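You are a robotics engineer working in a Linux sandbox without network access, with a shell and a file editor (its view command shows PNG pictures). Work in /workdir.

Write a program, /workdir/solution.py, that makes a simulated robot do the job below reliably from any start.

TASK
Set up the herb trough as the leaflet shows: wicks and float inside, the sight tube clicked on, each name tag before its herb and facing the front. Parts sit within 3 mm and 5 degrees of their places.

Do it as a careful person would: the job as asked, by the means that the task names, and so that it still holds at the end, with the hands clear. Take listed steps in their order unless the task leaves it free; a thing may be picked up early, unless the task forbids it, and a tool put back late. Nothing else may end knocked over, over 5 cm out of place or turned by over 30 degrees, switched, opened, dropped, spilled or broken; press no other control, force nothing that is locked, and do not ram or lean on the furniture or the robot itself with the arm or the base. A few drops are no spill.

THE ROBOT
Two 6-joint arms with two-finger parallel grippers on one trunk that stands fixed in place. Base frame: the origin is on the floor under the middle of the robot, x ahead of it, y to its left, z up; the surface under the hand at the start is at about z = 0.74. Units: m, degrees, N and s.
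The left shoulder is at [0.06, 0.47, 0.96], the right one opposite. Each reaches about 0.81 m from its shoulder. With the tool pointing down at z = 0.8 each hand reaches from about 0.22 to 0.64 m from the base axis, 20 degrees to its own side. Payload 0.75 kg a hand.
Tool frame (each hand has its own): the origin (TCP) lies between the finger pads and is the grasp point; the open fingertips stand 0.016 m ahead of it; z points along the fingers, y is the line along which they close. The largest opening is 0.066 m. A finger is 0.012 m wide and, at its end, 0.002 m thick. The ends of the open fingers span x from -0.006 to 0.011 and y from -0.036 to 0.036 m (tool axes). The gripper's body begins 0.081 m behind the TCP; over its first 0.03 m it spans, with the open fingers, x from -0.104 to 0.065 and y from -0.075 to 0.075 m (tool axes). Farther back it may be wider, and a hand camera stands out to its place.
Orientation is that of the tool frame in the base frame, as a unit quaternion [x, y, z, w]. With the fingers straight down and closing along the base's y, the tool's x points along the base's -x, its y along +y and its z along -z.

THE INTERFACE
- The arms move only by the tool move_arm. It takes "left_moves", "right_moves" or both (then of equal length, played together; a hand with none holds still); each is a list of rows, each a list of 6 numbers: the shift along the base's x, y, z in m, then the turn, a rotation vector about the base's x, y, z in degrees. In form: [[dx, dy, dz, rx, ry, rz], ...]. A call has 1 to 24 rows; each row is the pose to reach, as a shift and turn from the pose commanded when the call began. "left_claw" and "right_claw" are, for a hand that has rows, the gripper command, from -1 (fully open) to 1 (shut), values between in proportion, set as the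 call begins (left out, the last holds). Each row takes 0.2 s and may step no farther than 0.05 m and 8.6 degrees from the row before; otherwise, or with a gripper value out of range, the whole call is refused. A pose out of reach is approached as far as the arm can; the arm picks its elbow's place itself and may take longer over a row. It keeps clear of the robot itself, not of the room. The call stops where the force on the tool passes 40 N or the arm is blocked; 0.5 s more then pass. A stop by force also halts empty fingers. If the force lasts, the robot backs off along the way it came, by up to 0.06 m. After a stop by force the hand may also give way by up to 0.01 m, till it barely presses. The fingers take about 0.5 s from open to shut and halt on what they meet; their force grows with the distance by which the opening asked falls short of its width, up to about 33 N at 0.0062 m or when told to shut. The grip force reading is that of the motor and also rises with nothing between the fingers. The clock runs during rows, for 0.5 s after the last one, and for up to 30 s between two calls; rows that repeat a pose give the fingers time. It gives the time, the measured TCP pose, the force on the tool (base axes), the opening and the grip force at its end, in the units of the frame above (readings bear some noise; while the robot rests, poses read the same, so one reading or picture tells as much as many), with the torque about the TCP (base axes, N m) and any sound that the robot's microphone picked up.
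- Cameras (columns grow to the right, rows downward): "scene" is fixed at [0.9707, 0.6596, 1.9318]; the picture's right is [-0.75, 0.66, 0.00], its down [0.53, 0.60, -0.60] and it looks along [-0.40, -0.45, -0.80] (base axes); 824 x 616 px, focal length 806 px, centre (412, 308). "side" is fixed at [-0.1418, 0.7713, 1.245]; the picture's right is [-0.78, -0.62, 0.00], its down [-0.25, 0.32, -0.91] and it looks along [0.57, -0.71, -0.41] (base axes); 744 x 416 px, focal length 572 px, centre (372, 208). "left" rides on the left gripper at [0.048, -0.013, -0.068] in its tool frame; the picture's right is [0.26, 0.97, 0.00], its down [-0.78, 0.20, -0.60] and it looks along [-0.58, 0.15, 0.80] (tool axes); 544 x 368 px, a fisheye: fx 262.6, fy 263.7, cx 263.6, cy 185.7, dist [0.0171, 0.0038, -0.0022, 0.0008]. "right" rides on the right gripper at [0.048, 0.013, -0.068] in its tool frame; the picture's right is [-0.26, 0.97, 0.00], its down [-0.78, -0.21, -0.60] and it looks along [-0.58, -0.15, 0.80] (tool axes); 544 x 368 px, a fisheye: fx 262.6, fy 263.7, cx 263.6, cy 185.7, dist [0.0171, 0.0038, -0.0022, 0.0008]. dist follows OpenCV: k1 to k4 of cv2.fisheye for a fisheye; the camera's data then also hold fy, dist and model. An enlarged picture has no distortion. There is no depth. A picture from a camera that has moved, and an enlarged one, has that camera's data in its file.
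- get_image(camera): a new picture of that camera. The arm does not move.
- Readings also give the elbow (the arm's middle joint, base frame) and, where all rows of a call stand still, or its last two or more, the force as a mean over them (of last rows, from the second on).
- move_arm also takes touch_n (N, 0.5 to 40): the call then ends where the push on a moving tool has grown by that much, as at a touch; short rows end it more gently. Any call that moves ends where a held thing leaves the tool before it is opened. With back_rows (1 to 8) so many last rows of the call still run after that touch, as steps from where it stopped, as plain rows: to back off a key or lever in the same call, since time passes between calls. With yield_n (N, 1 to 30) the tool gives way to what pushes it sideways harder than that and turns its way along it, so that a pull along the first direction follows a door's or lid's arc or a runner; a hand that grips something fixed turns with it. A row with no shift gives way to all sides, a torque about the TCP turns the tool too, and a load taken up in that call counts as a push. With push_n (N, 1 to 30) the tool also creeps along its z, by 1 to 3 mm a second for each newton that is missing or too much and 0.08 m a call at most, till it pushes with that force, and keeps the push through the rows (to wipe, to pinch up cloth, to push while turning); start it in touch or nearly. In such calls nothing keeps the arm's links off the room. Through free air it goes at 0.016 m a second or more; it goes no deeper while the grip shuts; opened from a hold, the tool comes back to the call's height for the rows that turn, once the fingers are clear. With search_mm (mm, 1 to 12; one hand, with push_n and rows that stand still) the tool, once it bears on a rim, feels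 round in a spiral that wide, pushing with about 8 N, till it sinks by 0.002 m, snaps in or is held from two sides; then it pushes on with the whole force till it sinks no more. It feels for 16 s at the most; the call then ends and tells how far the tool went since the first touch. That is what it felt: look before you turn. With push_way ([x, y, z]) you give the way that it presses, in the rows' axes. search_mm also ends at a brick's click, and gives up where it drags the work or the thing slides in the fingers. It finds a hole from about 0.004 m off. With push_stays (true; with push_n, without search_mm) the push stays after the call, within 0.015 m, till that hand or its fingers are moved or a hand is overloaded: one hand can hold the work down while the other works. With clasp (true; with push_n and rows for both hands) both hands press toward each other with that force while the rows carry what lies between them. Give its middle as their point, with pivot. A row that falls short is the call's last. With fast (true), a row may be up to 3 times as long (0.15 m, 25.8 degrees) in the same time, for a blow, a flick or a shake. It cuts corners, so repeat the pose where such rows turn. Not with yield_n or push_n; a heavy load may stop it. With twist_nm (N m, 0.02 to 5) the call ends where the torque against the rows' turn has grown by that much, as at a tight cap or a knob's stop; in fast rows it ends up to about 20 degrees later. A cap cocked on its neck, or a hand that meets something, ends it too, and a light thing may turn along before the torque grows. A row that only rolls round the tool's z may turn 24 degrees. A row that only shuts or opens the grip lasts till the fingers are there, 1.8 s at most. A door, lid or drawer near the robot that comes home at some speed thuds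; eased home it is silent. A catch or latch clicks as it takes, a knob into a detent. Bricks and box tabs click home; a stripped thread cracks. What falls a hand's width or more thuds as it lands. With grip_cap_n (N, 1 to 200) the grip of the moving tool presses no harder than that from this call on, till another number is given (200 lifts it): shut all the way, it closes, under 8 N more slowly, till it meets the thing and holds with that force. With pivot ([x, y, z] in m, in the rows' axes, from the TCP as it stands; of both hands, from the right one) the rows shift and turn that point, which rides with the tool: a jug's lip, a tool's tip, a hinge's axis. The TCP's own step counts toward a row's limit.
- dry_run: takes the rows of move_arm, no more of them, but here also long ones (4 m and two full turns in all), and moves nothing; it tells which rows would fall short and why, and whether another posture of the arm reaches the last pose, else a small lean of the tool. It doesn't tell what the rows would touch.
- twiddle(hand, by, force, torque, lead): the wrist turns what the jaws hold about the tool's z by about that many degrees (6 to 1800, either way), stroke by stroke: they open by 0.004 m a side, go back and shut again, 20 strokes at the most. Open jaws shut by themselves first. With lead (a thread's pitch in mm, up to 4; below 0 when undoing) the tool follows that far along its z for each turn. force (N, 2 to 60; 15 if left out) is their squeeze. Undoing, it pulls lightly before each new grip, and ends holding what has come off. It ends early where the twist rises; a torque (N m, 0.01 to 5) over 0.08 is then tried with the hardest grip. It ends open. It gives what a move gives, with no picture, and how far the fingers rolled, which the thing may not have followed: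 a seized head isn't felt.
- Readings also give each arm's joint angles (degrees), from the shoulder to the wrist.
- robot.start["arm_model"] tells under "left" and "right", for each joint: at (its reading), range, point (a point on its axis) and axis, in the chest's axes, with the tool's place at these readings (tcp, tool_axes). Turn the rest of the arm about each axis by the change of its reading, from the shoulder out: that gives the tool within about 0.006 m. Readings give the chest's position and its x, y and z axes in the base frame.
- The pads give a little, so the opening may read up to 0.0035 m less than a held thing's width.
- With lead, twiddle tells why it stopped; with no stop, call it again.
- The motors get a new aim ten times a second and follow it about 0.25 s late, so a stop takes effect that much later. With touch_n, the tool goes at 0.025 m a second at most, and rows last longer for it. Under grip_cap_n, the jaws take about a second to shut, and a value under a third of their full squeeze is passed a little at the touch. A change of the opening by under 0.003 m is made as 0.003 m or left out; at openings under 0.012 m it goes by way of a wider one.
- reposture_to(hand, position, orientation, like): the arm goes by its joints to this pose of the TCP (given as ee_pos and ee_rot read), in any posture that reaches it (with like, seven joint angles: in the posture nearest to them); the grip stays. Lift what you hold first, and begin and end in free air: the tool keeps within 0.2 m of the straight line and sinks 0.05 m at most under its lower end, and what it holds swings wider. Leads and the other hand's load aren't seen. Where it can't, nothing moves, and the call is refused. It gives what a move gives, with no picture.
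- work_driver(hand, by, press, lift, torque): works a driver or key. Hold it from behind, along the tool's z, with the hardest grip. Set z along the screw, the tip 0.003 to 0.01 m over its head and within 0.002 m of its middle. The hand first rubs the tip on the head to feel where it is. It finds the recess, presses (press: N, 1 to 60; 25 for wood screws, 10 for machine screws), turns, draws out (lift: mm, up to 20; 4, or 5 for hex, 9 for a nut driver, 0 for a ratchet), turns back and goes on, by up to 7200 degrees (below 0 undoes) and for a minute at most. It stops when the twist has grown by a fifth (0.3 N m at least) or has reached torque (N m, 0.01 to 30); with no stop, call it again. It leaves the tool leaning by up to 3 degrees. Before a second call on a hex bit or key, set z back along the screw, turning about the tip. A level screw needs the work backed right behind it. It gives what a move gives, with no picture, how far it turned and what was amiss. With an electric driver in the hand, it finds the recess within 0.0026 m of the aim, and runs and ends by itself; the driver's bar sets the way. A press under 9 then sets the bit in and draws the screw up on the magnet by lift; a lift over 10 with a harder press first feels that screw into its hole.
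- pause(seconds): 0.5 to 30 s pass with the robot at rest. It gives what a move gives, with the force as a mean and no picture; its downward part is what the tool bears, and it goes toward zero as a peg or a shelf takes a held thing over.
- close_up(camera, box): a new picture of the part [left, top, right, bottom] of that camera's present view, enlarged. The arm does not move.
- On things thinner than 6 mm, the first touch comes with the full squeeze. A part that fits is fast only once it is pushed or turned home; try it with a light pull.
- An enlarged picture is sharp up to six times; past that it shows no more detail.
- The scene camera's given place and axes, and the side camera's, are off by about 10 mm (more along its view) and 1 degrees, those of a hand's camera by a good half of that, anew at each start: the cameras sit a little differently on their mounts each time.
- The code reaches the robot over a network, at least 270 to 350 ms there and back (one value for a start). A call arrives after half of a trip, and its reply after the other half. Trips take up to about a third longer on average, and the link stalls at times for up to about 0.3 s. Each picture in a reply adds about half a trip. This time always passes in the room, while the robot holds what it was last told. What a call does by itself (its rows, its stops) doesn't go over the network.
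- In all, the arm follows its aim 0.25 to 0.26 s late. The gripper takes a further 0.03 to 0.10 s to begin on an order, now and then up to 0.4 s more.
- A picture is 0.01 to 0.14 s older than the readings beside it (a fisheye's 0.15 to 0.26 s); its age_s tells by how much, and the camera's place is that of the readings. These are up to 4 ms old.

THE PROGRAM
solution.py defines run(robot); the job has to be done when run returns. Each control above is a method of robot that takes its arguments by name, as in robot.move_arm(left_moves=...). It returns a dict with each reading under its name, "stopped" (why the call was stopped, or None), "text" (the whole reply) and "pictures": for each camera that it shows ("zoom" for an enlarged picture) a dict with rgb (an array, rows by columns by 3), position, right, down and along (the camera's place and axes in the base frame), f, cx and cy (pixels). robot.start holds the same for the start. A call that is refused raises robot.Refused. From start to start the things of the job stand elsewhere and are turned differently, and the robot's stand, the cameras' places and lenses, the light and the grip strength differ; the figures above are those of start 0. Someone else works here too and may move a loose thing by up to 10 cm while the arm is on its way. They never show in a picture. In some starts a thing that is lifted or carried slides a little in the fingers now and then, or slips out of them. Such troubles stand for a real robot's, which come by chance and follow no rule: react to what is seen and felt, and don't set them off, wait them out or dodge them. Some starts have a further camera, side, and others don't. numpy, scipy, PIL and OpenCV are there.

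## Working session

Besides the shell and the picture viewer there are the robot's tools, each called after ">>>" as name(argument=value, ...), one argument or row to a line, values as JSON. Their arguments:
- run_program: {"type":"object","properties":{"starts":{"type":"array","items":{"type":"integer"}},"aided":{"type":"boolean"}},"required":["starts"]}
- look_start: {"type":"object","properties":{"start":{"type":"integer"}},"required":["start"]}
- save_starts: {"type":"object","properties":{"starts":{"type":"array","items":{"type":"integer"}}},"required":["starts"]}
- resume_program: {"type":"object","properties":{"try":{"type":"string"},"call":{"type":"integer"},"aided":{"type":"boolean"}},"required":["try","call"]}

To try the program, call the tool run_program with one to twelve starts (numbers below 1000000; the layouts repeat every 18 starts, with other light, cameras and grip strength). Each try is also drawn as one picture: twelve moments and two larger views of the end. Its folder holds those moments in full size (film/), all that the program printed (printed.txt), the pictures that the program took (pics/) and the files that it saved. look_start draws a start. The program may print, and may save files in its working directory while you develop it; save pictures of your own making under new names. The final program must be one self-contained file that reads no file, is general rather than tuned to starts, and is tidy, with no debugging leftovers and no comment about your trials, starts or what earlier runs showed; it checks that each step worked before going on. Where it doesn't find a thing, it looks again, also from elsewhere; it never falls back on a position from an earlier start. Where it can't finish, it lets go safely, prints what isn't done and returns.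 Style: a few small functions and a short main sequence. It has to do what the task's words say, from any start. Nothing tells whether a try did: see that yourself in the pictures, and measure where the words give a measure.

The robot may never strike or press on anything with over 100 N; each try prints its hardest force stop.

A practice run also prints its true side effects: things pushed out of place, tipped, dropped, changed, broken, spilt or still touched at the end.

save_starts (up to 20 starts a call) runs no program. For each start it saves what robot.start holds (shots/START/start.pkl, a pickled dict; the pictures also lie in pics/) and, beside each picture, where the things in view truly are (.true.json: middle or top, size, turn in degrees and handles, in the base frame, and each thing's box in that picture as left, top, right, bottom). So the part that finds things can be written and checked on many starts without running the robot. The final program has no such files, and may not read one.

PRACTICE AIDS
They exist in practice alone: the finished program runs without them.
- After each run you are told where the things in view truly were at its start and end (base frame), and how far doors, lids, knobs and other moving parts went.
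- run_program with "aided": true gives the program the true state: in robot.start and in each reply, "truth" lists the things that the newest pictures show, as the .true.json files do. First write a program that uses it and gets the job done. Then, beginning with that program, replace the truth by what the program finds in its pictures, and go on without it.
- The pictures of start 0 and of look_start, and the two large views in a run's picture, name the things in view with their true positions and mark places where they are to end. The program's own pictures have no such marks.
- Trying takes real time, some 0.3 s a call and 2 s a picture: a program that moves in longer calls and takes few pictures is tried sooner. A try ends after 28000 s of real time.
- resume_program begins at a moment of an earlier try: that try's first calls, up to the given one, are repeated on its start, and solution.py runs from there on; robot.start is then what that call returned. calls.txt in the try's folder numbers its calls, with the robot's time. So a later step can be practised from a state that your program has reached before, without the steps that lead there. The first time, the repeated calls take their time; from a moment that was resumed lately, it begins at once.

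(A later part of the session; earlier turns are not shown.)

```bash
cd /workdir && cat src/30* src/35* src/40*
```

```text
# ---------------------------------------------------------------- pictures

def tone(rgb, colour):
    """How much pixels look like a colour; above zero they count as it."""
    red, green, blue = np.moveaxis(np.log(rgb.astype(np.float32) + 8), -1, 0)
    u, v = red - green, green - blue
    return {
        'white': lambda: 0.34 - np.hypot(u - 0.08, v - 0.05) + 0.2 * np.minimum(green - 5, 0),
        'grey': lambda: 0.2 - np.hypot(u + 0.04, v + 0.04) + 0.3 * np.minimum(green - 4.2, 0),
        'blue': lambda: -0.6 * u - 0.8 * v - 0.22,
        'yellow': lambda: np.minimum(v - 2.2 * u - 0.3, 4 * u + 0.5),
        'green': lambda: 2 * np.minimum(v, 0) - u - 0.15,
        'red': lambda: u - 1.3 * v - 0.25,
        'clay': lambda: u - 0.8 * v - 0.12,
        'wood': lambda: np.minimum(np.minimum(v - 0.24, v - 0.95 * u), 2.2 * u + 0.2 - v),
        'light': lambda: green,
        'dark': lambda: -green,
    }[colour]()


def reported_camera(picture):
    pose = shift(picture['position'])
    axes = np.array([picture['right'], picture['down'], picture['along']]).T
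    pose[:3, :3] = Rotation.from_matrix(axes).as_matrix()
    return pose


class View:
    """An enlarged, undistorted picture from a hand camera."""

    def __init__(self, arm, picture):
        self.arm, self.gap, self.rgb = arm, arm.gap, picture['rgb']
        self.focal, self.centre = picture['f'], np.array([picture['cx'], picture['cy']]) - 0.5
        self.reported = reported_camera(picture)
        self.read_mount = inv(arm.read_pose()) @ self.reported
        self.masks = {}
        self.locate()

    def locate(self):
        self.joints = self.arm.nominal.joints(self.reported @ inv(self.arm.read_mount))
        self.tool = self.arm.chain.tool(self.joints)
        self.pose = self.tool @ self.arm.mount
        self.eye = self.pose[:3, 3]

    def unobscured(self):
        """The pixels that the hand's own fingers leave free."""
        free = np.ones(self.rgb.shape[:2], np.uint8)
        for finger in finger_sections(self.gap, np.linspace(-80, 16, 25)):
            points = apply(self.tool, (finger[:, None] + grid(*[[-MM, MM]] * 3)).reshape(-1, 3))
            pixels = self.pixels(points[self.depth(points) > 5 * MM])
            cv2.fillConvexPoly(free, cv2.convexHull(pixels.astype(np.int32)), 0)
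        return free

    def beside(self, parts):
        """The pixels that neither the fingers nor the parts cover."""
        free = self.unobscured.copy()
        for points in (apply(part.pose, piece.corners) for part in parts for piece in part.solids):
            if self.depth(points).max() > 0.02:
                pixels = self.pixels(points[self.depth(points) > 0.02])
                cv2.fillConvexPoly(free, cv2.convexHull(pixels.astype(np.int32)), 0)
        return cv2.erode(free, np.ones((5, 5)))

    def mask(self, colour):
        if colour not in self.masks:
            self.masks[colour] = np.packbits(tone(self.rgb, colour) > 0)
        return np.unpackbits(self.masks[colour], count=self.rgb[..., 0].size).reshape(self.rgb.shape[:2])

    def depth(self, points):
        return (points - self.eye) @ self.pose[:3, 2]

    def pixels(self, points):
        local = (points - self.eye) @ self.pose[:3, :3]
        return local[..., :2] / np.maximum(local[..., 2:], 5 * MM) * self.focal + self.centre

    def rays(self, pixels):
        """Lines of sight in the camera's axes."""
        return np.concatenate([(pixels - self.centre) / self.focal, np.ones_like(pixels[..., :1])], -1)

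    def on_level(self, pixels, height):
        rays = self.rays(pixels) @ self.pose[:3, :3].T
        return self.eye + rays * (height - self.eye[2]) / np.minimum(rays[..., 2:], -1e-3)

    def frames(self, pixels, margin=3):
        return ((pixels > margin) & (pixels < np.array(self.rgb.shape[1::-1]) - 1 - margin)).all(-1)

    def colours(self, pixels):
        """The colours at a table of pixels."""
        return cv2.remap(self.rgb, pixels.astype(np.float32), None, cv2.INTER_LINEAR, borderMode=cv2.BORDER_REPLICATE)

    def shows(self, points, parts):
        """Whether each point is in the picture, with neither a finger nor one of the parts before it."""
        pixels = self.pixels(points)
        seen = self.frames(pixels)
        seen[seen] = self.unobscured[tuple(pixels[seen].astype(int).T[::-1])] > 0
        seen[seen] = in_sight(self.eye, points[seen], parts)
        return seen


def in_sight(eye, points, parts):
    """Whether none of the parts lies between the eye and each point."""
    seen, ways = np.ones(len(points), bool), unit(points - eye)
    for part in parts:
        towards = apply(part.pose, part.middle) - eye
        near = (ways @ towards) ** 2 > towards @ towards - part.radius ** 2
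        if near.any():
            local = inv(part.pose)
            for piece in part.solids:
                seen[near] &= ~piece.hides(apply(local, eye), apply(local, points[near]))
    return seen


# ---------------------------------------------------------------- moving an arm

REST = (0.28, 0.40, 1.02, 0, 0)
SURVEY = [(0.27, 0.42, 1.02, 20, -12), (0.40, 0.40, 1.02, 55, 3), (0.55, 0.42, 1.01, 20, 0), (0.44, 0.34, 0.96, -30, -15),
          (0.57, 0.28, 1.00, -20, 8), (0.40, 0.22, 0.96, 25, 15), (0.27, 0.22, 1.02, -40, -15), (0.27, 0.04, 1.00, -15, -8),
          (0.38, 0.02, 0.95, -95, 20), (0.44, 0.06, 1.00, 0, 15), (0.55, 0.06, 0.97, -45, 28), (0.55, 0.13, 1.00, -80, 27),
          (0.52, 0.26, 0.95, 50, 35), (0.52, 0.36, 0.94, -10, 37)]


class Arm:
    """One arm. Its commands lead the wanted joint angles by what weight and friction take away."""
    FRICTION = np.array([0.17, 0.65, 0.50, 0.16, 0.16, 0.30]) * DEG
    SOFTNESS = np.array([0.165, 0.165, 0.165, 0.55, 0.55, 0.55]) * DEG  # for each N m

    def __init__(self, robot, name):
        self.robot, self.name, self.reading = robot, name, robot.start
        self.side = 1 if name == 'left' else -1
        self.shoulder = np.add(robot.start['arm_model'][name]['point'][1], robot.start['chest position'])
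        self.nominal = self.chain = Chain(self.shoulder)
        self.lens = robot.start['pictures'][name]
        self.read_mount = self.mount = inv(self.read_pose()) @ reported_camera(self.lens)
        self.command = shift(self.nominal.tool(self.joints + self.sag(self.joints))[:3, 3]) @ turn('y', np.pi)
        self.lead = np.array([-self.FRICTION, self.FRICTION])
        self.load = self.hold = None  # the part in the hand, and its pose in the tool's frame

    def read_pose(self):
        pose = shift(self.reading[self.name + '_ee_pos'])
        pose[:3, :3] = Rotation.from_quat(self.reading[self.name + '_ee_rot']).as_matrix()
        return pose

    @property
    def joints(self):
        return self.nominal.joints(self.read_pose())

    @property
    def tool(self):
        return self.chain.tool(self.joints)

    @property
    def gap(self):
        return self.reading[self.name + '_finger_gap']

    def posture(self, x, y, z, heading, lean):
        """Joint angles for a tool pose given for the left arm (angles in degrees), mirrored for the right one."""
        pose = shift([x, self.side * y, z]) @ turn('z', self.side * heading * DEG) @ turn('y', np.pi - lean * DEG)
        return self.chain.joints(pose)

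    def sag(self, joints, push=0):
        """How far each joint gives under the arm's weight while the tool pushes down with that force."""
        nudged = joints + 1e-4 * np.eye(7, 6)
        tool = self.nominal.tool(nudged)
        energy = 8.9 * self.nominal.elbow(nudged)[:, 2, 3] + 10.8 * tool[:, 2] @ [-0.007, 0, -0.139, 1]
        energy -= push * tool[:, 2, 3]
        return self.SOFTNESS * (energy[:6] - energy[6]) / 1e-4

    def send(self, poses, **options):
        for first in range(0, len(poses), 24):
            batch = poses[first:first + 24]
            rows = [(difference(self.command, pose) / [1, 1, 1, DEG, DEG, DEG]).tolist() for pose in batch]
            self.reading = self.robot.move_arm(**{self.name + '_moves': rows}, **options)
            self.command = batch[-1]
            self.check_reading()

    def check_reading(self):
        text, part = self.reading['text'], self.load
        stop = self.reading['stopped'] or 'out of reach' * ('out of reach' in text)
        if stop:
            self.command = self.read_pose()
        if part and any('snap' in line or 'click' in line for line in text.splitlines() if line.startswith('heard')):
            part.fast = True
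        if part and ('left the tool' in stop or self.gap < MM):
            part.pose, self.load = self.tool @ self.hold, None
            raise Failed(f'the {part.name} slipped from the fingers')
        if stop:
            raise Failed(f'the {self.name} arm was stopped: {stop}')

    def follow(self, path, speed=0.18, push=0, gap=None):
        """Moves through a list of joint angles, and ends pushing down with the given force."""
        aims, before, way = [], self.joints, np.zeros(6)
        for joints in path:
            if abs(joints - before).max() > 0:
                way = np.clip((joints - before) / (0.06 * DEG), -1, 1) ** 3
            lead = self.lead.mean(0) + way * (self.lead[1] - self.lead[0]) / 2
            between = self.subdivide(before, joints, speed * 0.2)
            aims += [step + self.sag(step) + lead for step in between]
            before = joints
        aims += [joints + self.sag(joints, force) + lead for force in np.linspace(0, push, 2 + int(push / 3))[1:]]
        aims = [self.nominal.joints(self.command)] + aims
        poses = self.nominal.tool(np.concatenate([self.subdivide(a, b, 0.048, 8.4) for a, b in zip(aims, aims[1:])]))
        self.send(poses, **({} if gap is None else {self.name + '_claw': 1 - 2 * gap / WIDEST}))
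        return way

    def subdivide(self, start, end, length, degrees=7):
        for count in itertools.count(1):
            steps = np.linspace(start, end, count + 1)
            change = np.diff(self.nominal.tool(steps), axis=0)
            turned = np.linalg.norm(change[:, :3, :3], axis=(1, 2)).max() / np.sqrt(2)
            if norm(change[:, :3, 3]).max() < length and turned < degrees * DEG:
                return steps[1:]

    def glide(self, path, **options):
        """Follows a path through free air, and learns from where it ends how far each joint trails."""
        way = self.follow(path, **options)
        self.lead += 0.45 * np.clip(path[-1] - self.joints, -DEG, DEG) * [way < -0.9, way > 0.9]
        half = np.clip((self.lead[1] - self.lead[0]) / 2, 0.5 * self.FRICTION, 1.3 * self.FRICTION + 0.1 * DEG)
        self.lead = self.lead.mean(0) + [-half, half]

    def line(self, goal):
        """Joint angles along the straight way from here to a tool pose."""
        start = self.tool
        step = difference(start, goal)
        shares = np.linspace(0, 1, 2 + int(norm(step[:3]) / 0.02))[1:]
        path = self.chain.joints(np.array([moved(start, share * step) for share in shares]))
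        if not self.chain.allows(path, slack=5 * DEG).all():
            raise Failed(f'the {self.name} arm does not reach there')
        return path

    def settle(self, goal, point, across, upward, angle=1.2 * DEG):
        """Brings a point that rides with the tool to its place; the wrist, having least friction, does the last bit."""
        tolerance = np.array([across, across, upward, angle, angle, angle])

        def error(joints):
            return difference(self.chain.tool(joints) @ shift(point), goal @ shift(point)) / tolerance

        for _ in range(7):
            now = self.joints
            if abs(error(now)).max() < 1:
                break
            wrist = now + np.r_[0, 0, 0, solve(lambda x: 3 * error(now + np.r_[0, 0, 0, x * DEG]), np.zeros(3), 2) * DEG]
            self.glide([wrist if abs(error(wrist)).max() < 0.9 else self.chain.joints(goal)])

    def wobble(self):
        """Circles the fingertips in a small spiral, by the wrist alone, while the arm keeps pushing."""
        wrist, phase = self.command @ shift(-Chain.HAND * Z), np.linspace(0, 1, 24)
        spins = 0.9 * DEG * np.sin(np.pi * phase ** 2) * [np.cos(19 * phase), np.sin(19 * phase), np.sin(31 * phase)]
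        self.send([moved(wrist, np.r_[0, 0, 0, spin]) @ shift(Chain.HAND * Z) for spin in spins.T])

    def set_gap(self, gap, **options):
        self.send([self.command] * 4, **{self.name + '_claw': 1 - 2 * gap / WIDEST}, **options)

    def look(self, points=None):
        """An enlarged picture round some points, or a wide one."""
        centre, half = np.array([self.lens['cx'], 0]), 175
        if points is not None:
            local = apply(inv(self.tool @ self.mount), points)
            pixels = unit(local[:, :2]) * np.arccos(unit(local)[:, 2:]) * self.lens['f']
            pixels = np.clip(pixels + [self.lens['cx'], self.lens['cy']], 0, self.lens['rgb'].shape[1::-1])
            centre, half = (pixels.min(0) + pixels.max(0)) / 2, np.clip(np.ptp(pixels, axis=0).max() / 2 + 15, 50, half)
        centre = np.clip(centre, half, np.array(self.lens['rgb'].shape[1::-1]) - half)
        box = np.r_[centre - half, centre + half].astype(int).tolist()
        return View(self, self.robot.close_up(camera=self.name, box=box)['pictures']['zoom'])


# ---------------------------------------------------------------- calibration on the grain of the table

def grain(view, xs, ys, height):
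    """The fine pattern of the wood at some height as it would look from straight above, and where there is wood."""
    pixels = view.pixels(grid(xs, ys, [height])).reshape(len(xs), len(ys), 2).astype(np.float32)
    flat = np.log(cv2.remap(view.rgb, pixels, None, cv2.INTER_LINEAR).astype(np.float32) + 8)
    warmth = cv2.blur(flat[..., 0] - flat[..., 2], (3, 3))
    usable = cv2.erode((view.frames(pixels) & (warmth > 0.3)).astype(np.float32), np.ones((3, 3)))

    def smooth(image, sigma):
        return cv2.GaussianBlur(image * usable, (0, 0), sigma) / (cv2.GaussianBlur(usable, (0, 0), sigma) + 1e-4)

    detail = flat[..., :2].mean(-1)
    detail = (detail - smooth(detail, 6)) * usable
    return detail / np.sqrt(smooth(detail ** 2, 8) + 1e-4), usable


def grain_features(view, step=1.2 * MM):
    """Pixels and descriptors of features in the grain."""
    low = np.maximum(view.eye[:2] - 0.38, [0.16, -0.72])
    high = np.minimum(view.eye[:2] + 0.38, [0.85, 0.65])
    detail, usable = grain(view, np.arange(low[0], high[0], step), np.arange(low[1], high[1], step), TABLE)
    detail = np.clip(128 + 40 * detail, 0, 255).astype(np.uint8)
    sift = cv2.SIFT_create(2500, edgeThreshold=15)
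    spots = {point.pt: cv2.KeyPoint(*point.pt, point.size, 0, 0, point.octave)
             for point in sift.detect(detail, cv2.erode(usable, np.ones((9, 9))).astype(np.uint8))}
    spots, descriptors = sift.compute(detail, list(spots.values()))
    if len(spots) < 20:
        return np.zeros((0, 2)), np.zeros((0, 128), np.uint8)
    places = np.array([spot.pt[::-1] for spot in spots]) * step + low
    return view.pixels(np.c_[places, np.full(len(places), TABLE)]), descriptors.astype(np.uint8)


def match_views(first, second, features):
    """Pairs of pixels that show the same spots of the table or the boards."""
    (pixels_a, codes_a), (pixels_b, codes_b) = features[first], features[second]
    a = first.on_level(pixels_a, TABLE)[:, :2].astype(np.float32)
    b = second.on_level(pixels_b, TABLE)[:, :2].astype(np.float32)
    near = (a * a).sum(1)[:, None] + (b * b).sum(1) - 2 * a @ b.T < 0.09 ** 2
    if near.any(1).sum() < 50:
        return pixels_a[:0], pixels_b[:0]
    likeness = unit(codes_a.astype(np.float32)) @ unit(codes_b.astype(np.float32)).T * near
    j = likeness.argmax(1)
    i = np.flatnonzero((likeness.argmax(0)[j] == np.arange(len(j))) & (likeness.max(1) > 0.9))
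    if len(i) > 15:
        i = i[cv2.findHomography(a[i] / MM, b[j[i]] / MM, cv2.RANSAC, 3.0)[1].ravel() > 0]
    i = i[::1 + len(i) // 80] if len(i) > 15 else i[:0]
    return pixels_a[i], pixels_b[j[i]]


def crossings(cameras, which, rays):
    """Where matched lines of sight meet: the point, how badly they miss, and the spread of its height."""
    eyes = cameras[which, :3, 3]
    ways = np.einsum('nkij,nkj->nki', cameras[which, :3, :3], rays)
    ways = ways / ways[..., 2:]
    feet = eyes + ways * (TABLE - eyes[..., 2:])
    apart, parallax = feet[:, 0] - feet[:, 1], ways[:, 1] - ways[:, 0]
    along = unit(parallax)
    height = (apart * along).sum(1) / (norm(parallax) + 1e-9)
    blur = 0.002 * (eyes[..., 2] - TABLE).mean(1)
    return feet.mean(1) + height[:, None] * Z, np.cross(apart, along)[:, 2] / blur, blur / (norm(parallax) + 1e-9)


def levels_of(points, spread):
    """Tells for each point, of a cloud that may be tilted a little, whether it lies on the table or a board."""
    basis = np.c_[points[:, :2] - points[:, :2].mean(0), np.ones(len(points))]
    sure = np.flatnonzero(spread < 2 * MM)
    sure = sure[::1 + len(sure) // 500]
    planes = grid(np.arange(-30, 31, 6), np.arange(-18, 19, 3), np.arange(-12, 13)) * MM
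    heights = points[sure, 2] - planes @ basis[sure].T
    misfit = np.minimum(np.minimum(abs(heights - TABLE), abs(heights - BOARD)), 3 * MM)
    heights = points[:, 2] - basis @ planes[misfit.sum(1).argmin()]
    return heights > (TABLE + BOARD) / 2


def solve(residuals, start, rounds):
    """Robust least squares for unknowns that are scaled to a prior spread of one, as the residuals are."""
    x = start
    for _ in range(rounds):
        r = residuals(x)
        slopes = np.array([(residuals(x + 1e-4 * e) - r) / 1e-4 for e in np.eye(len(x))])
        weighted = min(1, 1000 / len(r)) * slopes / (1 + (r / max(2.0, 3 * np.median(abs(r)))) ** 2)
        x = x - np.linalg.solve(weighted @ slopes.T + np.eye(len(x)), weighted @ r + x)
    return x


def calibrate(arms, views):
    """Finds the errors of both arms and their camera mounts from overlapping pictures of the table."""
    mount_spread = np.r_[5 * MM, 5 * MM, 10 * MM, [0.5 * DEG] * 3]
    features = {view: grain_features(view) for view in views}
    which, rays = [], []
    for (i, first), (j, second) in itertools.combinations(enumerate(views), 2):
        a, b = match_views(first, second, features)
        which += [(i, j)] * len(a)
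        rays.append(np.stack([first.rays(a), second.rays(b)], 1))
    which, rays = np.array(which), np.concatenate(rays)
    if len(which) < 300:
        raise Failed('too little of the table was recognised to calibrate the arms')
    for arm in arms:
        steps = [difference(arm.read_mount, view.read_mount) for view in views if view.arm is arm]
        arm.read_mount = moved(arm.read_mount, np.mean(steps, 0))

    def meet(x):
        for arm, errors in zip(arms, x[1:].reshape(len(arms), -1)):
            arm.chain = Chain(arm.shoulder, errors[:-6] * Chain.SPREAD)
            arm.mount = arm.read_mount @ motion(errors[-6:] * mount_spread)
        for view in views:
            view.locate()
        return crossings(np.array([view.pose for view in views]), which, rays)

    def residuals(x, on_board, doubt):
        points, miss, spread = meet(x)
        levels = TABLE + on_board * (BOARD - TABLE + x[0] * MM)
        return np.r_[miss, (points[:, 2] - levels) / spread * np.minimum(1, first_spread / doubt)]

    x = np.zeros(1 + len(arms) * (len(Chain.SPREAD) + 6))
    first_spread = meet(x)[2]
    x = solve(lambda x: residuals(x, 0.3, 30 * MM), x, 5)
    for doubt in (2 * MM, 0.3 * MM):
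        on_board = levels_of(meet(x)[0], first_spread)
        x = solve(lambda x: residuals(x, on_board, doubt), x, 3)
```

```bash
cd /workdir && cat src/50* src/55* src/60*
```

```text
# ---------------------------------------------------------------- fitting a part's outline to the edges in pictures

LIKELY, SURE = 0.5, 0.78  # shares of an outline that edges in the pictures confirm


def outline(part, view, others):
    """Points on the part (in its own frame) that lie on a visible outline, their normals in the picture and colours."""
    eye, found = apply(inv(part.pose), view.eye), []
    for piece in part.pieces:
        if piece.colour is None:
            continue
        ways = piece.corners - eye
        axis = unit(np.clip(eye, piece.low, piece.high) - eye)
        across = np.linalg.svd(axis[None])[2][1:]
        order = cv2.convexHull((ways @ across.T / (ways @ axis + 1e-9)[:, None]).astype(np.float32), returnPoints=False)
        loop = piece.corners[np.r_[order.ravel(), order[0]]]
        length = np.r_[0, np.cumsum(norm(np.diff(loop, axis=0)))]
        stations = np.linspace(0.3 * MM, length[-1], 30 + int(150 * length[-1]), endpoint=False)
        edge = np.searchsorted(length, stations) - 1
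        along = unit(loop[edge + 1] - loop[edge])
        points = loop[edge] + along * (stations - length[edge])[:, None]
        out = unit(np.cross(points - eye, along))
        out *= np.sign(((points - piece.corners.mean(0)) * out).sum(1))[:, None]
        pixels, ahead, outside = view.pixels(apply(part.pose, np.array([points, points + MM * along, points + MM * out])))
        normals = unit(ahead - pixels)[:, ::-1] * [1, -1]
        normals *= np.sign((normals * (outside - pixels)).sum(1))[:, None]
        keep = points[:, 2] > part.sunk - 0.1 * MM
        for other in part.solids:
            if other is not piece and other.colour == piece.colour:
                keep &= ~other.hides(eye, eye + 5 * (points + 1.5 * MM * out - eye))
        found.append((points[keep], normals[keep], np.full(keep.sum(), piece.colour)))
    points, normals, colours = map(np.concatenate, zip(*found))
    seen = view.shows(apply(part.pose, points), [part, *others])
    return points[seen], normals[seen], colours[seen]


def edge_profiles(view, points, normals, colours, reach):
    """Along each normal: offsets in pixels, how sharply the picture changes there, and how like the part's edge that is."""
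    pixel = max(1.0, view.focal / 600)
    span = np.maximum(reach * view.focal / view.depth(points), 2.5 * pixel)[:, None]
    step = max(0.5 * pixel, span.max() / 50)
    offsets = np.arange(-int(span.max() / step) - 5, int(span.max() / step) + 6) * step
    lines = view.pixels(points)[:, None] + normals[:, None] * offsets[:, None]
    sideways = normals[:, None, ::-1] * [pixel, -pixel]
    rgb = np.mean([view.colours(lines + k * sideways) for k in (-1, 0, 1)], 0, np.float32)
    roots = np.sqrt(rgb)
    sharpness = norm(roots[:, 6:-2] - roots[:, 2:-6])
    agreement = np.ones_like(sharpness)
    for colour in set(colours) - {'any'}:
        tones = tone(rgb[colours == colour], colour)
        inside = 1 if colour in ('light', 'dark') else np.clip(1.3 + 4 * tones[:, :-8], 0, 1)
        agreement[colours == colour] = np.clip((tones[:, :-8] - tones[:, 8:]) / 0.12, 0, 1) * inside
    offsets = offsets[4:-4]
    peaks = (sharpness >= np.roll(sharpness, 1, 1)) & (sharpness >= np.roll(sharpness, -1, 1)) & (abs(offsets) <= span)
    return offsets, sharpness, np.minimum(sharpness, np.sqrt(sharpness)) * agreement * peaks


def edge_slopes(part, view, points, normals):
    """How far a step of the part moves each outline point outward, and the size of a pixel there."""
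    outward = np.c_[normals, -(normals * view.rays(view.pixels(points))[:, :2]).sum(1)] @ view.pose[:3, :3].T
    return np.c_[outward, np.cross(points - part.pose[:3, 3], outward)], view.depth(points) / view.focal


def seek(part, views, others, freedom):
    """Moves the part to where, within that freedom, most of its outline has an edge nearby; returns that share.

    Each row of freedom is a step (shift and turn) by which the pose may well be off.
    """
    freedom = freedom[freedom.any(1)]
    steps = scatter(2000, len(freedom)) @ freedom
    total, count = np.zeros(len(steps)), 5
    for view in views:
        points, normals, colours = (entry[::1 + len(views) // 3] for entry in outline(part, view, others))
        if len(points):
            points = apply(part.pose, points)
            slopes, pixel = edge_slopes(part, view, points, normals)
            outward = steps @ slopes.T
            offsets, _, merit = edge_profiles(view, points, normals, colours, abs(outward).max())
            merit = cv2.blur(cv2.dilate(np.minimum(merit, 1), np.ones((1, 5))), (7, 1))
            columns = np.rint((outward / pixel - offsets[0]) / (offsets[1] - offsets[0])).astype(int)
            total += merit[np.arange(len(points)), np.clip(columns, 0, len(offsets) - 1)].sum(1)
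            count += len(points)
    part.pose = moved(part.pose, steps[total.argmax()])
    return total.max() / count


def fit(part, views, others, freedom, start):
    """Moves the part onto the nearest edges, and no farther from start than they call for; returns the share confirmed."""
    x = np.linalg.lstsq(freedom.T, difference(start, part.pose), rcond=None)[0]
    for stage, reach in enumerate(np.geomspace(4 * MM, 1.2 * MM, 4)):
        if stage % 2 == 0:
            outlines = [(view, *outline(part, view, others)) for view in views]
        rows = [nearest_edges(part, *entry, reach) for entry in outlines if len(entry[1])]
        if not rows:
            return 0.0
        slopes, misses, clarity, blur = map(np.concatenate, zip(*rows))
        slopes, change = slopes @ freedom.T, 0 * x
        for scale in (1, 0.5, 0.25, 0.25):
            weights = clarity ** 2 / (1 + ((misses - slopes @ change) / (scale * reach + blur)) ** 2) ** 2
            weighted = slopes.T * weights / (2 * blur + 0.1 * reach) ** 2
            change = np.linalg.solve(weighted @ slopes + np.eye(len(x)), weighted @ misses - x)
        x = x + change
        part.pose = moved(start, x @ freedom)
    return ((abs(misses - slopes @ change) < 2.5 * blur) & (clarity > 0.4)).sum() / max(len(misses) + 2, 14 * len(views))


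def nearest_edges(part, view, points, normals, colours, reach):
    """For each outline point: how a step moves it outward, how far out its edge lies, how clear and how blurred."""
    points = apply(part.pose, points)
    offsets, sharpness, merit = edge_profiles(view, points, normals, colours, reach)
    best = np.clip((merit * (1 - 0.5 * abs(offsets) / offsets[-1])).argmax(1), 1, len(offsets) - 2)
    rows = np.arange(len(best))
    before, top, after = (sharpness[rows, best + k] for k in (-1, 0, 1))
    fraction = np.clip((after - before) / np.maximum(2 * (2 * top - before - after), 1e-6), -1, 1)
    slopes, pixel = edge_slopes(part, view, points, normals)
    misses = (offsets[best] + (offsets[1] - offsets[0]) * fraction) * pixel
    return slopes, misses, np.minimum(merit[rows, best] / 0.8, 1), 0.2 * MM + 0.4 * pixel


def track(part, views, others, freedom):
    """Follows a part that has moved a little at most; returns the share of its outline that the views confirm."""
    start, best, best_share = part.pose, part.pose, 0.0
    for width in (0, 3, 8):
        part.pose = start
        if width:
            seek(part, views, others, width * freedom)
        share = fit(part, views, others, max(1, width / 2) * freedom, start) - 0.02 * width
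        if share > max(best_share, LIKELY):
            best, best_share = part.pose, share
        if best_share > SURE:
            break
    part.pose = best
    return best_share


def face_lettering(tag, views, others):
    """Turns the tag's pose round if its lettering is on the other side; unseen lettering is taken to face the robot."""
    evidence = 0.01 * tag.pose[0, 1]
    for view, side in itertools.product(views, (-1, 1)):
        points = apply(tag.pose, grid(range(-12, 13), [2 * side], range(22, 29)) * MM)
        way = view.eye - points[0]
        detail = side * way @ tag.pose[:3, 1] / (way @ way) * view.focal * MM
        if detail > 0.5 and view.shows(points, others).all():
            contrast = np.log(view.colours(view.pixels(points)[None])[..., :2].mean(-1) + 8).std()
            evidence -= side * detail * min(contrast - 0.11, 0.1)
            DEBUG('text', tag.name, side, round(detail, 2), round(contrast, 2))
    if evidence < 0:
        tag.pose = tag.pose @ turn('z', np.pi)


def slack(across, upward, tilt, spin):
    """The freedom of a resting thing, from mm and degrees."""
    return np.diag([across * MM, across * MM, upward * MM, tilt * DEG, tilt * DEG, spin * DEG])


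# ---------------------------------------------------------------- finding parts

class Voxels:
    """Cells that fill the space over the table."""
    CELL = np.array([3, 3, 6]) * MM
    ORIGIN = np.array([0.15, -0.75, TABLE + 3 * MM])
    SIZE = (230, 470, 22)
    STRIDES = np.array([SIZE[1] * SIZE[2], SIZE[2], 1])

    @classmethod
    def tally(cls, views, parts, colour):
        """In how many views each cell shows the colour, shows wood, and shows anything but the given parts."""
        counts = np.zeros((3, cls.SIZE[2], *cls.SIZE[:2]), np.uint8)
        for view in views:
            bits = (view.mask(colour) + 2 * view.mask('wood') + 4) * view.beside(parts)
            lens = np.array([[view.focal, 0, view.centre[0]], [0, view.focal, view.centre[1]], Z])
            for level in range(cls.SIZE[2]):
                plane = np.c_[cls.CELL * Y, cls.CELL * X, cls.ORIGIN + level * cls.CELL * Z - view.eye]
                warp = lens @ view.pose[:3, :3].T @ plane
                flat = cv2.warpPerspective(bits, warp, cls.SIZE[1::-1], flags=cv2.INTER_NEAREST | cv2.WARP_INVERSE_MAP)
                flat *= np.arange(cls.SIZE[1]) * warp[2, 0] > -np.arange(cls.SIZE[0])[:, None] * warp[2, 1] - warp[2, 2]
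                for k in range(3):
                    counts[k, level] += flat >> k & 1
        return np.moveaxis(counts, 1, -1)

    @classmethod
    def candidates(cls, part, counts, stances, supports):
        """Poses in which the part fills cells of its colour and has none round it, best first."""
        body = Piece(None, np.concatenate([piece.corners for piece in part.pieces if piece.colour == part.colour]) / MM)
        middle, size = (body.low + body.high) / 2, norm(body.high - body.low)
        margin = 6 * MM + 0.06 * size
        probes = scatter(6000, 3) * ((body.high - body.low) / 2 + margin)
        distances = body.distance(middle + probes)
        inside, around = probes[abs(distances + 2 * MM) < 1.2 * MM][:70], probes[(distances > 3 * MM) & (distances < margin)]
        votes = counts[0] / (np.float32(0.8) * (counts[0] + counts[1]) + np.float32(0.2) * counts[2] + 0.5)
        width = int(1.6 * np.median(body.high - body.low) / cls.CELL[0]) + 4
        votes, found = (votes - 0.7 * ndimage.grey_opening(votes, (width, width, 1))).ravel(), []

        def mean_votes(cells, points):
            offsets = np.rint(points / cls.CELL).astype(int) @ cls.STRIDES
            return sum(votes.take(cells + offset, mode='clip') for offset in offsets) / len(offsets)

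        for stance, support in itertools.product(stances, supports):
            height = support + apply(stance, middle)[2]
            level = round((height - cls.ORIGIN[2]) / cls.CELL[2])
            cells = grid(*[range(0, count, 1 + (size > 0.06)) for count in cls.SIZE[:2]], [level])
            cells = cells[votes.take(cells @ cls.STRIDES, mode='clip') >= (0.1 if size < 0.06 else 0.01 if size < 0.2 else 0)]
            round_about = len(part.symmetries) > 1 and abs(stance[2, 2]) > 0.9
            for heading in [0] if round_about else np.arange(0, 360, 5 if size > 0.2 else 15) * DEG:
                pose = turn('z', heading) @ stance
                inner, outer = inside @ pose[:3, :3].T, around @ pose[:3, :3].T
                outer = outer[abs(outer[:, 2]) < inner[:, 2].max() + 2 * MM][:70]
                merit = mean_votes(cells @ cls.STRIDES, inner) - 0.8 * mean_votes(cells @ cls.STRIDES, outer)
                for _ in range(min(len(cells), 12 if round_about else 4)):
                    best = merit.argmax()
                    place = np.r_[(cls.ORIGIN + cells[best] * cls.CELL)[:2], height]
                    found.append((merit[best], shift(place - apply(pose, middle)) @ pose))
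                    merit[norm(cells - cells[best]) < 8] = -1
        return [pose for merit, pose in sorted(found, key=lambda entry: -entry[0]) if merit > 0.1]


def overlaps(part, others):
    """Whether the part reaches well into another."""
    points = apply(part.pose, (part.skin + part.middle) / 2)
    return any((piece.distance(apply(inv(other.pose), points)) < 0).mean() > 0.3 for other in others for piece in other.solids)


def best_views(part, views, others, count=6):
    """The views that show the part best, from different sides."""
    points, chosen = apply(part.pose, part.skin[::1 + len(part.skin) // 30]), []
    ways = np.array([view.eye for view in views]) - points.mean(0)
    merit = np.array([view.shows(points, others).mean() ** 2 * np.sqrt(view.focal / 300) for view in views]) / norm(ways)
    while len(chosen) < count and merit.max() > 0.3:
        chosen.append(views[merit.argmax()])
        merit *= np.minimum(norm(unit(ways) - unit(ways[merit.argmax()])) / 0.4, 1)
    return chosen


def find(part, views, others, supports):
    """Gives the part the pose at which the views show it best, or none; returns how much of its outline they confirm."""
    counts, tried, best, best_share = Voxels.tally(views, others, part.colour), [], None, LIKELY
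    marks = np.array([[0, 0, 0], 0.05 * Z, 0.04 * X * (len(part.symmetries) == 1)])
    for stances in (part.stances[:1], part.stances[1:]):
        before = len(tried)
        for part.pose in Voxels.candidates(part, counts, stances, supports) if best_share < SURE else []:
            if any(norm(apply(part.pose, marks) - old).max() < 0.025 for old in tried) or overlaps(part, others):
                continue
            tried.append(apply(part.pose, marks))
            chosen = best_views(part, views, others)
            share = seek(part, chosen, others, slack(9 + 60 * part.radius, 0, 0, 20 - 90 * part.radius))
            if share > 0.3:
                share = fit(part, chosen, others, slack(5, 4, 0.5 if part.upright else 8, 6), part.pose)
                share *= 1 if part.upright else 0.93
            DEBUG('cand', part, share)
            if share > best_share and len(best_views(part, views, others)) > 1 and not overlaps(part, others):
                best, best_share = part.pose, share
            if len(tried) - before >= (3 if best_share > SURE else 15):
                break
    part.pose = best
    return best_share


# ---------------------------------------------------------------- what else is on the table

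class Clutter:
    """Everything that is neither wood nor a part of the job, and where the table is bare."""
    CELL = 6 * MM

    def __init__(self, views, parts):
        _, wood, seen = Voxels.tally(views, parts, 'wood')
        filled = np.cumprod(seen // 4 >= wood, 2).sum(2) * (seen[..., 0] > 1)
        filled = ndimage.grey_closing(ndimage.median_filter(filled, 3)[::2, ::2], 9)
        filled[filled == Voxels.SIZE[2]] = 60
        xs, ys = (Voxels.ORIGIN[k] + np.arange(2 * Voxels.SIZE[k]) * self.CELL / 4 for k in (0, 1))
        spots = grid(xs[::4], ys[::4], [TABLE])
        for part in parts:
            if isinstance(part, Trough):
                filled *= part.pieces[0].distance(apply(inv(part.pose), spots)).reshape(filled.shape) > 0.01
        for row, x in enumerate(xs[::4]):  # what faces the robot is low or, like the leaflet, leans back
            filled[row] = np.minimum(filled[row], filled[row - 1] + 3) * (x > 0.2)
        self.distances = (ndimage.distance_transform_edt(np.arange(70) >= filled[..., None]) - 0.5) * self.CELL
        table, board = (self.agreement(views, xs, ys, height)[::4, ::4] for height in (TABLE, BOARD))
        bare = ndimage.distance_transform_edt((table > board) & (table > 0.1)) * self.CELL > 0.03
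        self.bare_spots = spots[bare.ravel()]

    @staticmethod
    def agreement(views, xs, ys, height):
        """How alike the grain is in all views, if it lies at that height."""
        total = squares = count = 0
        for view in views:
            detail, usable = np.clip(grain(view, xs, ys, height), -2, 2)
            total, squares, count = total + detail, squares + detail ** 2, count + usable
        likeness = cv2.blur(total ** 2 - squares, (11, 11)) / cv2.blur(squares * (count - 1) + 2, (11, 11))
        return cv2.GaussianBlur(likeness, (0, 0), 8)

    def distance(self, points):
        return ndimage.map_coordinates(self.distances, (points - Voxels.ORIGIN).T / self.CELL, order=1, mode='nearest')


def clearance(points, parts, clutter, enough=0.03):
    """How far each point is from the nearest part or clutter."""
    flat = points.reshape(-1, 3)
    distances = np.minimum(clutter.distance(flat), enough)
    for part in parts:
        near = np.flatnonzero(norm(flat - apply(part.pose, part.middle)) < part.radius + enough)
        local = apply(inv(part.pose), flat[near])
        for piece in part.solids if len(near) else []:
            close = ((local > piece.low - enough) & (local < piece.high + enough)).all(1)
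            distances[near[close]] = np.minimum(distances[near[close]], piece.distance(local[close]))
    return distances.reshape(points.shape[:-1])
```

```bash
cd /workdir && cat src/65* src/70*
```

```text
# ---------------------------------------------------------------- planning

def carried(tools, points):
    """Where points of the tool's frame are for each of several tool poses."""
    return points @ tools[..., :3, :3].swapaxes(-1, -2) + tools[..., None, :3, 3]


def posture_cost(arm, tools, lift):
    """How awkward each tool pose is to reach and to rise from; infinite where the arm cannot."""
    costs = np.full(tools.shape[:-2], np.inf)
    likely = (tools[..., 2, 2] < -0.45) & (norm(tools[..., :3, 3] - Chain.HAND * tools[..., :3, 2] - arm.shoulder) < 0.61)
    tools = tools[likely]
    cost = 0.8 * (1 + tools[:, 2, 2])
    for height in (0, lift):
        joints = arm.chain.joints(shift(height * Z) @ tools)
        spare = np.minimum(joints - Chain.LIMITS[0], Chain.LIMITS[1] - joints).min(1)
        folded = joints[:, 4] + 25 * DEG * np.maximum(-np.cos(joints[:, 5]), 0) > 127 * DEG
        cost += np.where((spare < 0) | folded, np.inf, 0.2 * np.maximum(1 - spare / (12 * DEG), 0) ** 2)
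    costs[likely] = cost
    return costs


def crowding_cost(arm, tools, lift, opening, floor, parts, clutter):
    """How near the open hand comes to other things at each tool pose and on the way up; infinite where it is too near."""
    hand = hand_points(arm.side, opening)
    wanted = np.clip((16 * MM - hand[:, 2]) / 8, MM, 10 * MM)
    points = carried(tools, hand)[:, None] + np.linspace(0, lift, 3)[:, None, None] * Z
    share = (np.minimum(clearance(points, parts, clutter, 0.02), points[..., 2] - floor) / wanted).min((1, 2))
    return np.where(share < 0.45, np.inf, 0.5 * np.maximum(1.8 - share, 0) ** 2)


def plan_moves(part, places, arms, others, clutter):
    """The cheapest way to bring the part from the first place to the last, setting it down at others if need be.

    Returns its cost and, for each move, the arm, the grip, the next place and the part's symmetry at both ends.
    """
    holds = [(arm, grip) for arm in arms for grip in part.grips
             if all(piece.distance(apply(grip.tool, hand_body(arm.side))).min() > 4 * MM for piece in part.solids)]
    turned = np.array([part.symmetries @ grip.tool for _, grip in holds])
    costs = np.zeros((len(places), *turned.shape[:2])) + np.array([0.5 + grip.cost / 2 for _, grip in holds])[:, None]
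    for (k, place), arm in itertools.product(enumerate(places), arms):
        own = np.array([holder is arm for holder, _ in holds])
        costs[k, own] += posture_cost(arm, place.pose @ turned[own], place.lift)
    least, checked = costs.min(2), set()
    while True:
        total, chain = cheapest_chain(least)
        unchecked = {(k, h) for start, h, end in chain for k in (start, end)} - checked
        if not unchecked:
            return total, [(*holds[h], places[end], *part.symmetries[costs[[start, end], h].argmin(1)]) for start, h, end in chain]
        for k, h in unchecked:
            (arm, grip), place, open_ = holds[h], places[k], np.isfinite(costs[k, h])
            floor = apply(place.pose, part.skin)[:, 2].min()
            costs[k, h, open_] += crowding_cost(arm, place.pose @ turned[h, open_], place.lift, grip.opening, floor, others, clutter)
            least[k, h] = costs[k, h].min()
        checked |= unchecked


def cheapest_chain(costs):
    """Given the cost of each hold (columns) at each place (rows), the best chain of (place, hold, next place)."""
    totals, chains = np.r_[0, np.full(len(costs) - 1, np.inf)], [[]] * len(costs)
    for _ in range(4):
        taking = totals[:, None] + costs
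        leaving = taking.min(0) + costs
        starts, holds, new = taking.argmin(0), leaving.argmin(1), leaving.min(1)
        chains = [chains[starts[h]] + [(starts[h], h, k)] if new[k] < totals[k] else chains[k] for k, h in enumerate(holds)]
        totals = np.minimum(totals, new)
    return totals[-1], chains[-1]


def plan_path(arm, start, end, points, parts, clutter):
    """Joint angles that lead the given points of the tool's frame to the end, no higher than it takes to stay clear."""

    def raised(joints, height, inward):
        tool = arm.chain.tool(joints)
        way = Z + inward * unit((arm.shoulder - tool[:3, 3]) * [1, 1, 0])
        return np.clip(arm.chain.joints(shift(height * way) @ tool), *Chain.LIMITS) if height else joints

    heights = sorted(itertools.product((0, 0.04, 0.08, 0.13, 0.2), repeat=2), key=sum)
    best, best_merit = None, -np.inf
    for detour, (first, second), inward in itertools.product(([], [arm.posture(*REST)]), heights, (0.2, 0.8)):
        path = [start, raised(start, first, inward), *detour, raised(end, second, inward), end]
        steps = np.concatenate([np.linspace(a, b, 2 + int(abs((b - a) * [1, 1, 1, 0.5, 0.5, 0.3]).max() / 0.05))
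                                for a, b in zip(path, path[1:])])
        swept = carried(arm.chain.tool(steps), points)
        free = np.minimum(clearance(swept, parts, clutter), swept[..., 2] - BOARD - 0.008)
        wanted = np.minimum(0.03, np.minimum(*[free[k] + 0.1 * norm(swept - swept[k]) for k in (0, -1)]))
        merit = ((free - wanted) / np.maximum(wanted, 4 * MM)).min()
        if merit > best_merit + 0.05:
            best, best_merit = path[1:], merit
        if merit > -0.25:
            break
    if best_merit < -0.9:
        raise Failed(f'no free way was found for the {arm.name} arm')
    return best


class Place:
    """Where a part can rest: a pose on the table, or one within a host part.

    The part comes straight down from the height of lift, and meets a narrow opening at the height of each gate.
    """

    def __init__(self, offset, host=None, gates=(0.0,), lift=0.03):
        self.offset, self.host, self.gates, self.lift = offset, host, gates, lift

    @property
    def pose(self):
        return self.host.pose @ self.offset if self.host else self.offset

    def holds(self, part):
        local = inv(self.pose) @ part.pose @ part.symmetries
        step = difference(shift(part.middle), local[local.trace(0, 1, 2).argmax()] @ shift(part.middle))
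        DEBUG('holds', part, step)
        return norm(step[:3]) < 3 * MM and norm(step[3:5]) < part.play and abs(step[5]) < 6 * DEG


def resting_places(part, others, clutter):
    """Free places on the table where the part may be set down, to be taken in another way or by the other hand."""
    stances = [np.eye(4)] + [spin @ part.stances[-1] for spin in SPINS[::3] if abs(part.pose[2, 2]) < 0.7]
    places = []
    for stance in stances:
        poses = shift(clutter.bare_spots - apply(stance, part.middle) * [1, 1, 0]) @ stance
        free = clearance(carried(poses, part.skin[::3]), others, clutter).min(1) > 0.025
        spots = poses[free & (poses[:, 0, 3] > 0.24) & (poses[:, 0, 3] < 0.7), :3, 3]
        for region, spacing in ((abs(spots[:, 1]) < 0.2, 0.025), (abs(spots[:, 1]) >= 0.2, 0.06)):
            if region.any():
                chosen = spread_out(spots[region], spacing if stance is stances[0] else 2.5 * spacing)
                places += [Place(shift(spot - stance[:3, 3]) @ stance) for spot in chosen]
    return places


def viewpoints(part, arms, others, clutter, count):
    """Arms and tool poses from which a hand camera sees the part well, from different sides."""
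    middle, points = apply(part.pose, part.middle), apply(part.pose, part.skin[::1 + len(part.skin) // 30])
    headings, leans, distances = grid(np.arange(0, 360, 30) * DEG, np.arange(-30, 46, 15) * DEG, [0.09, 0.15]).T
    tools = shift(middle) @ turn('z', headings) @ turn('y', np.pi - leans)
    tools = tools @ shift((distances[:, None] + 0.5 * part.radius) * [0.12, 0, -1])
    options = []
    for arm in arms:
        costs = posture_cost(arm, tools, 0) + 4 * distances
        usable = np.isfinite(costs)
        if usable.any():
            usable[usable] = clearance(carried(tools[usable], hand_points(arm.side, WIDEST)), [part, *others], clutter).min(1) > 0.025
        for tool, cost in zip(tools[usable], costs[usable]):
            eye = apply(tool, arm.mount[:3, 3])
            options.append((in_sight(eye, points, others).mean() ** 2 / (1 + cost) + 0.01, unit(eye - middle), arm, tool))
    chosen = []
    while options and len(chosen) < count:
        _, way, *choice = max(options, key=lambda option: option[0])
        chosen.append(choice)
        options = [(merit * min(norm(other - way) / 0.7, 1), other, *rest) for merit, other, *rest in options]
    return sorted(chosen, key=lambda choice: (choice[0].tool[2, 3], choice[0].chain.joints(choice[1])[5]))


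# ---------------------------------------------------------------- knowing where things are

class Bench:
    """Both arms, the parts and the clutter between which they move."""

    def __init__(self, robot, parts):
        self.arms, self.parts = [Arm(robot, 'left'), Arm(robot, 'right')], parts
        self.assembly = {parts[0]: np.eye(4)}  # the parts that are in place, and their poses on the trough
        self.doubtful, self.views, self.clutter = set(), [], None

    def others(self, part=None):
        return [other for other in self.parts if other is not part and other.pose is not None]

    def survey(self, variant=0):
        """Looks over the whole table with both hands and finds every part that is not where it was."""
        self.views = []
        for arm in self.arms:
            self.park(arm)
        for arm in self.arms:
            for posture in np.add(SURVEY, np.multiply([0, -0.02, 0.005, 12, 0], variant % 3)):
                if not variant or arm.chain.allows(arm.posture(*posture)):
                    arm.glide([arm.posture(*posture)])
                    self.views.append(arm.look())
            arm.glide([arm.posture(*REST)])
        if self.clutter is None:
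            calibrate(self.arms, self.views)
        for part in self.others():
            if part not in self.assembly and self.follow(part, self.views) < SURE:
                part.pose = None
        for part in self.parts:
            if part.pose is None and self.search(part) < (0.85 if part.pose is not None and part.upright else 1):
                self.doubtful.add(part)
        self.clutter = Clutter(self.views, self.others())

    def inspect(self, part, count=3):
        """Looks at the part from close by and from several sides."""
        views = []
        for arm, tool in viewpoints(part, self.arms, self.others(part), self.clutter, count):
            self.go(arm, arm.chain.joints(tool), WIDEST)
            views.append(arm.look())
        self.views += views
        return views

    def search(self, part):
        """Looks for the part in all views that were taken since the last thing was moved."""
        others, supports = self.others(part), [TABLE, BOARD + MM] + [BOARD + 8 * MM] * isinstance(part, Deck)
        supports += [other.pose[2, 3] + 15 * MM for other in others if isinstance(other, Deck) and part.radius < 0.1]
        if part in self.assembly:
            others, supports = [other for other in others if other not in self.assembly], [TABLE + self.assembly[part][2, 3]]
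        share = find(part, self.views, others, supports)
        DEBUG('find', part, share)
        if part.pose is not None:
            self.note(part, self.views)
        return share

    def follow(self, part, views, freedom=None):
        """Corrects a resting part's pose; returns how much of its outline the views confirm."""
        before = part.pose
        chosen = best_views(part, views, self.others(part)) if len(views) > 4 else views
        if freedom is None:
            freedom = slack(1.5, 0.3, 0.2 if part.upright else 1, 0.08 / part.radius)
        share = track(part, chosen, self.others(part), freedom)
        DEBUG('confirm', part, share, difference(before, part.pose), chosen)
        if share:
            self.note(part, views)
        return share

    def note(self, part, views):
        """Draws the conclusions from a part's new pose."""
        if isinstance(part, Tag):
            face_lettering(part, views, self.others(part))
        if part in self.assembly:
            origin = part.pose @ inv(self.assembly[part])
            for member, offset in self.assembly.items():
                member.pose = origin @ offset

    def confirm(self, part, view):
        if not self.follow(part, [view]):
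            raise Lost(part)

    def locate(self, part):
        """Makes sure where a part is: from close by where it is thought to be, and else by a new survey."""
        host = [member for member in self.assembly if isinstance(member, (Trough, Deck))][-1]
        for attempt in range(6):
            if part.pose is None:
                self.survey(attempt + 1)
            if part.pose is not None:
                guess, views, enough = apply(part.pose, part.middle), self.inspect(part), SURE - 0.03 * (attempt + 1)
                self.follow(host, views)
                share = self.follow(part, views, slack(2, 2, 0.12 / part.radius, 0.1 / part.radius))
                if share > enough or self.search(part) > enough and norm(apply(part.pose, part.middle) - guess) < 0.03:
                    self.doubtful.discard(part)
                    return
        raise Failed(f'the {part.name} was not found')

    def check_hold(self, arm, view):
        """Measures how the part sits in the fingers."""
        part = arm.load
        before = part.pose = view.tool @ arm.hold
        axes = view.tool[:3, :3].T
        steps = np.block([[axes, 0 * axes], [np.cross(axes, part.pose[:3, 3] - apply(view.tool, PAD)), axes]])
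        share = track(part, [view], self.others(part), np.diag([1.5 * MM, 0.5 * MM, 1.5 * MM, DEG, 3 * DEG, DEG]) @ steps)
        DEBUG('hold', part, share, difference(inv(view.tool) @ before, inv(view.tool) @ part.pose), [view])
        arm.hold = inv(view.tool) @ part.pose

    def go(self, arm, joints, gap=None):
        """Takes an arm to a posture by a free way, with the other one at rest; the fingers may open wider on the way."""
        if abs(joints - arm.posture(*REST)).max() > 0:
            self.park(self.arms[arm is self.arms[0]])
        points = hand_points(arm.side, max(arm.gap, gap or 0))
        if arm.load:
            points = np.r_[points, apply(arm.hold, arm.load.skin)]
        path = plan_path(arm, arm.joints, joints, points, self.others(arm.load), self.clutter)
        arm.glide(path, gap=gap if gap and gap > arm.gap else None)

    def park(self, arm):
        if self.clutter is None:
            arm.glide([arm.posture(*REST)], gap=WIDEST)
        elif abs(arm.joints - arm.posture(*REST)).max() > 0.1 or arm.gap < 0.9 * WIDEST:
            self.go(arm, arm.posture(*REST), WIDEST)
```

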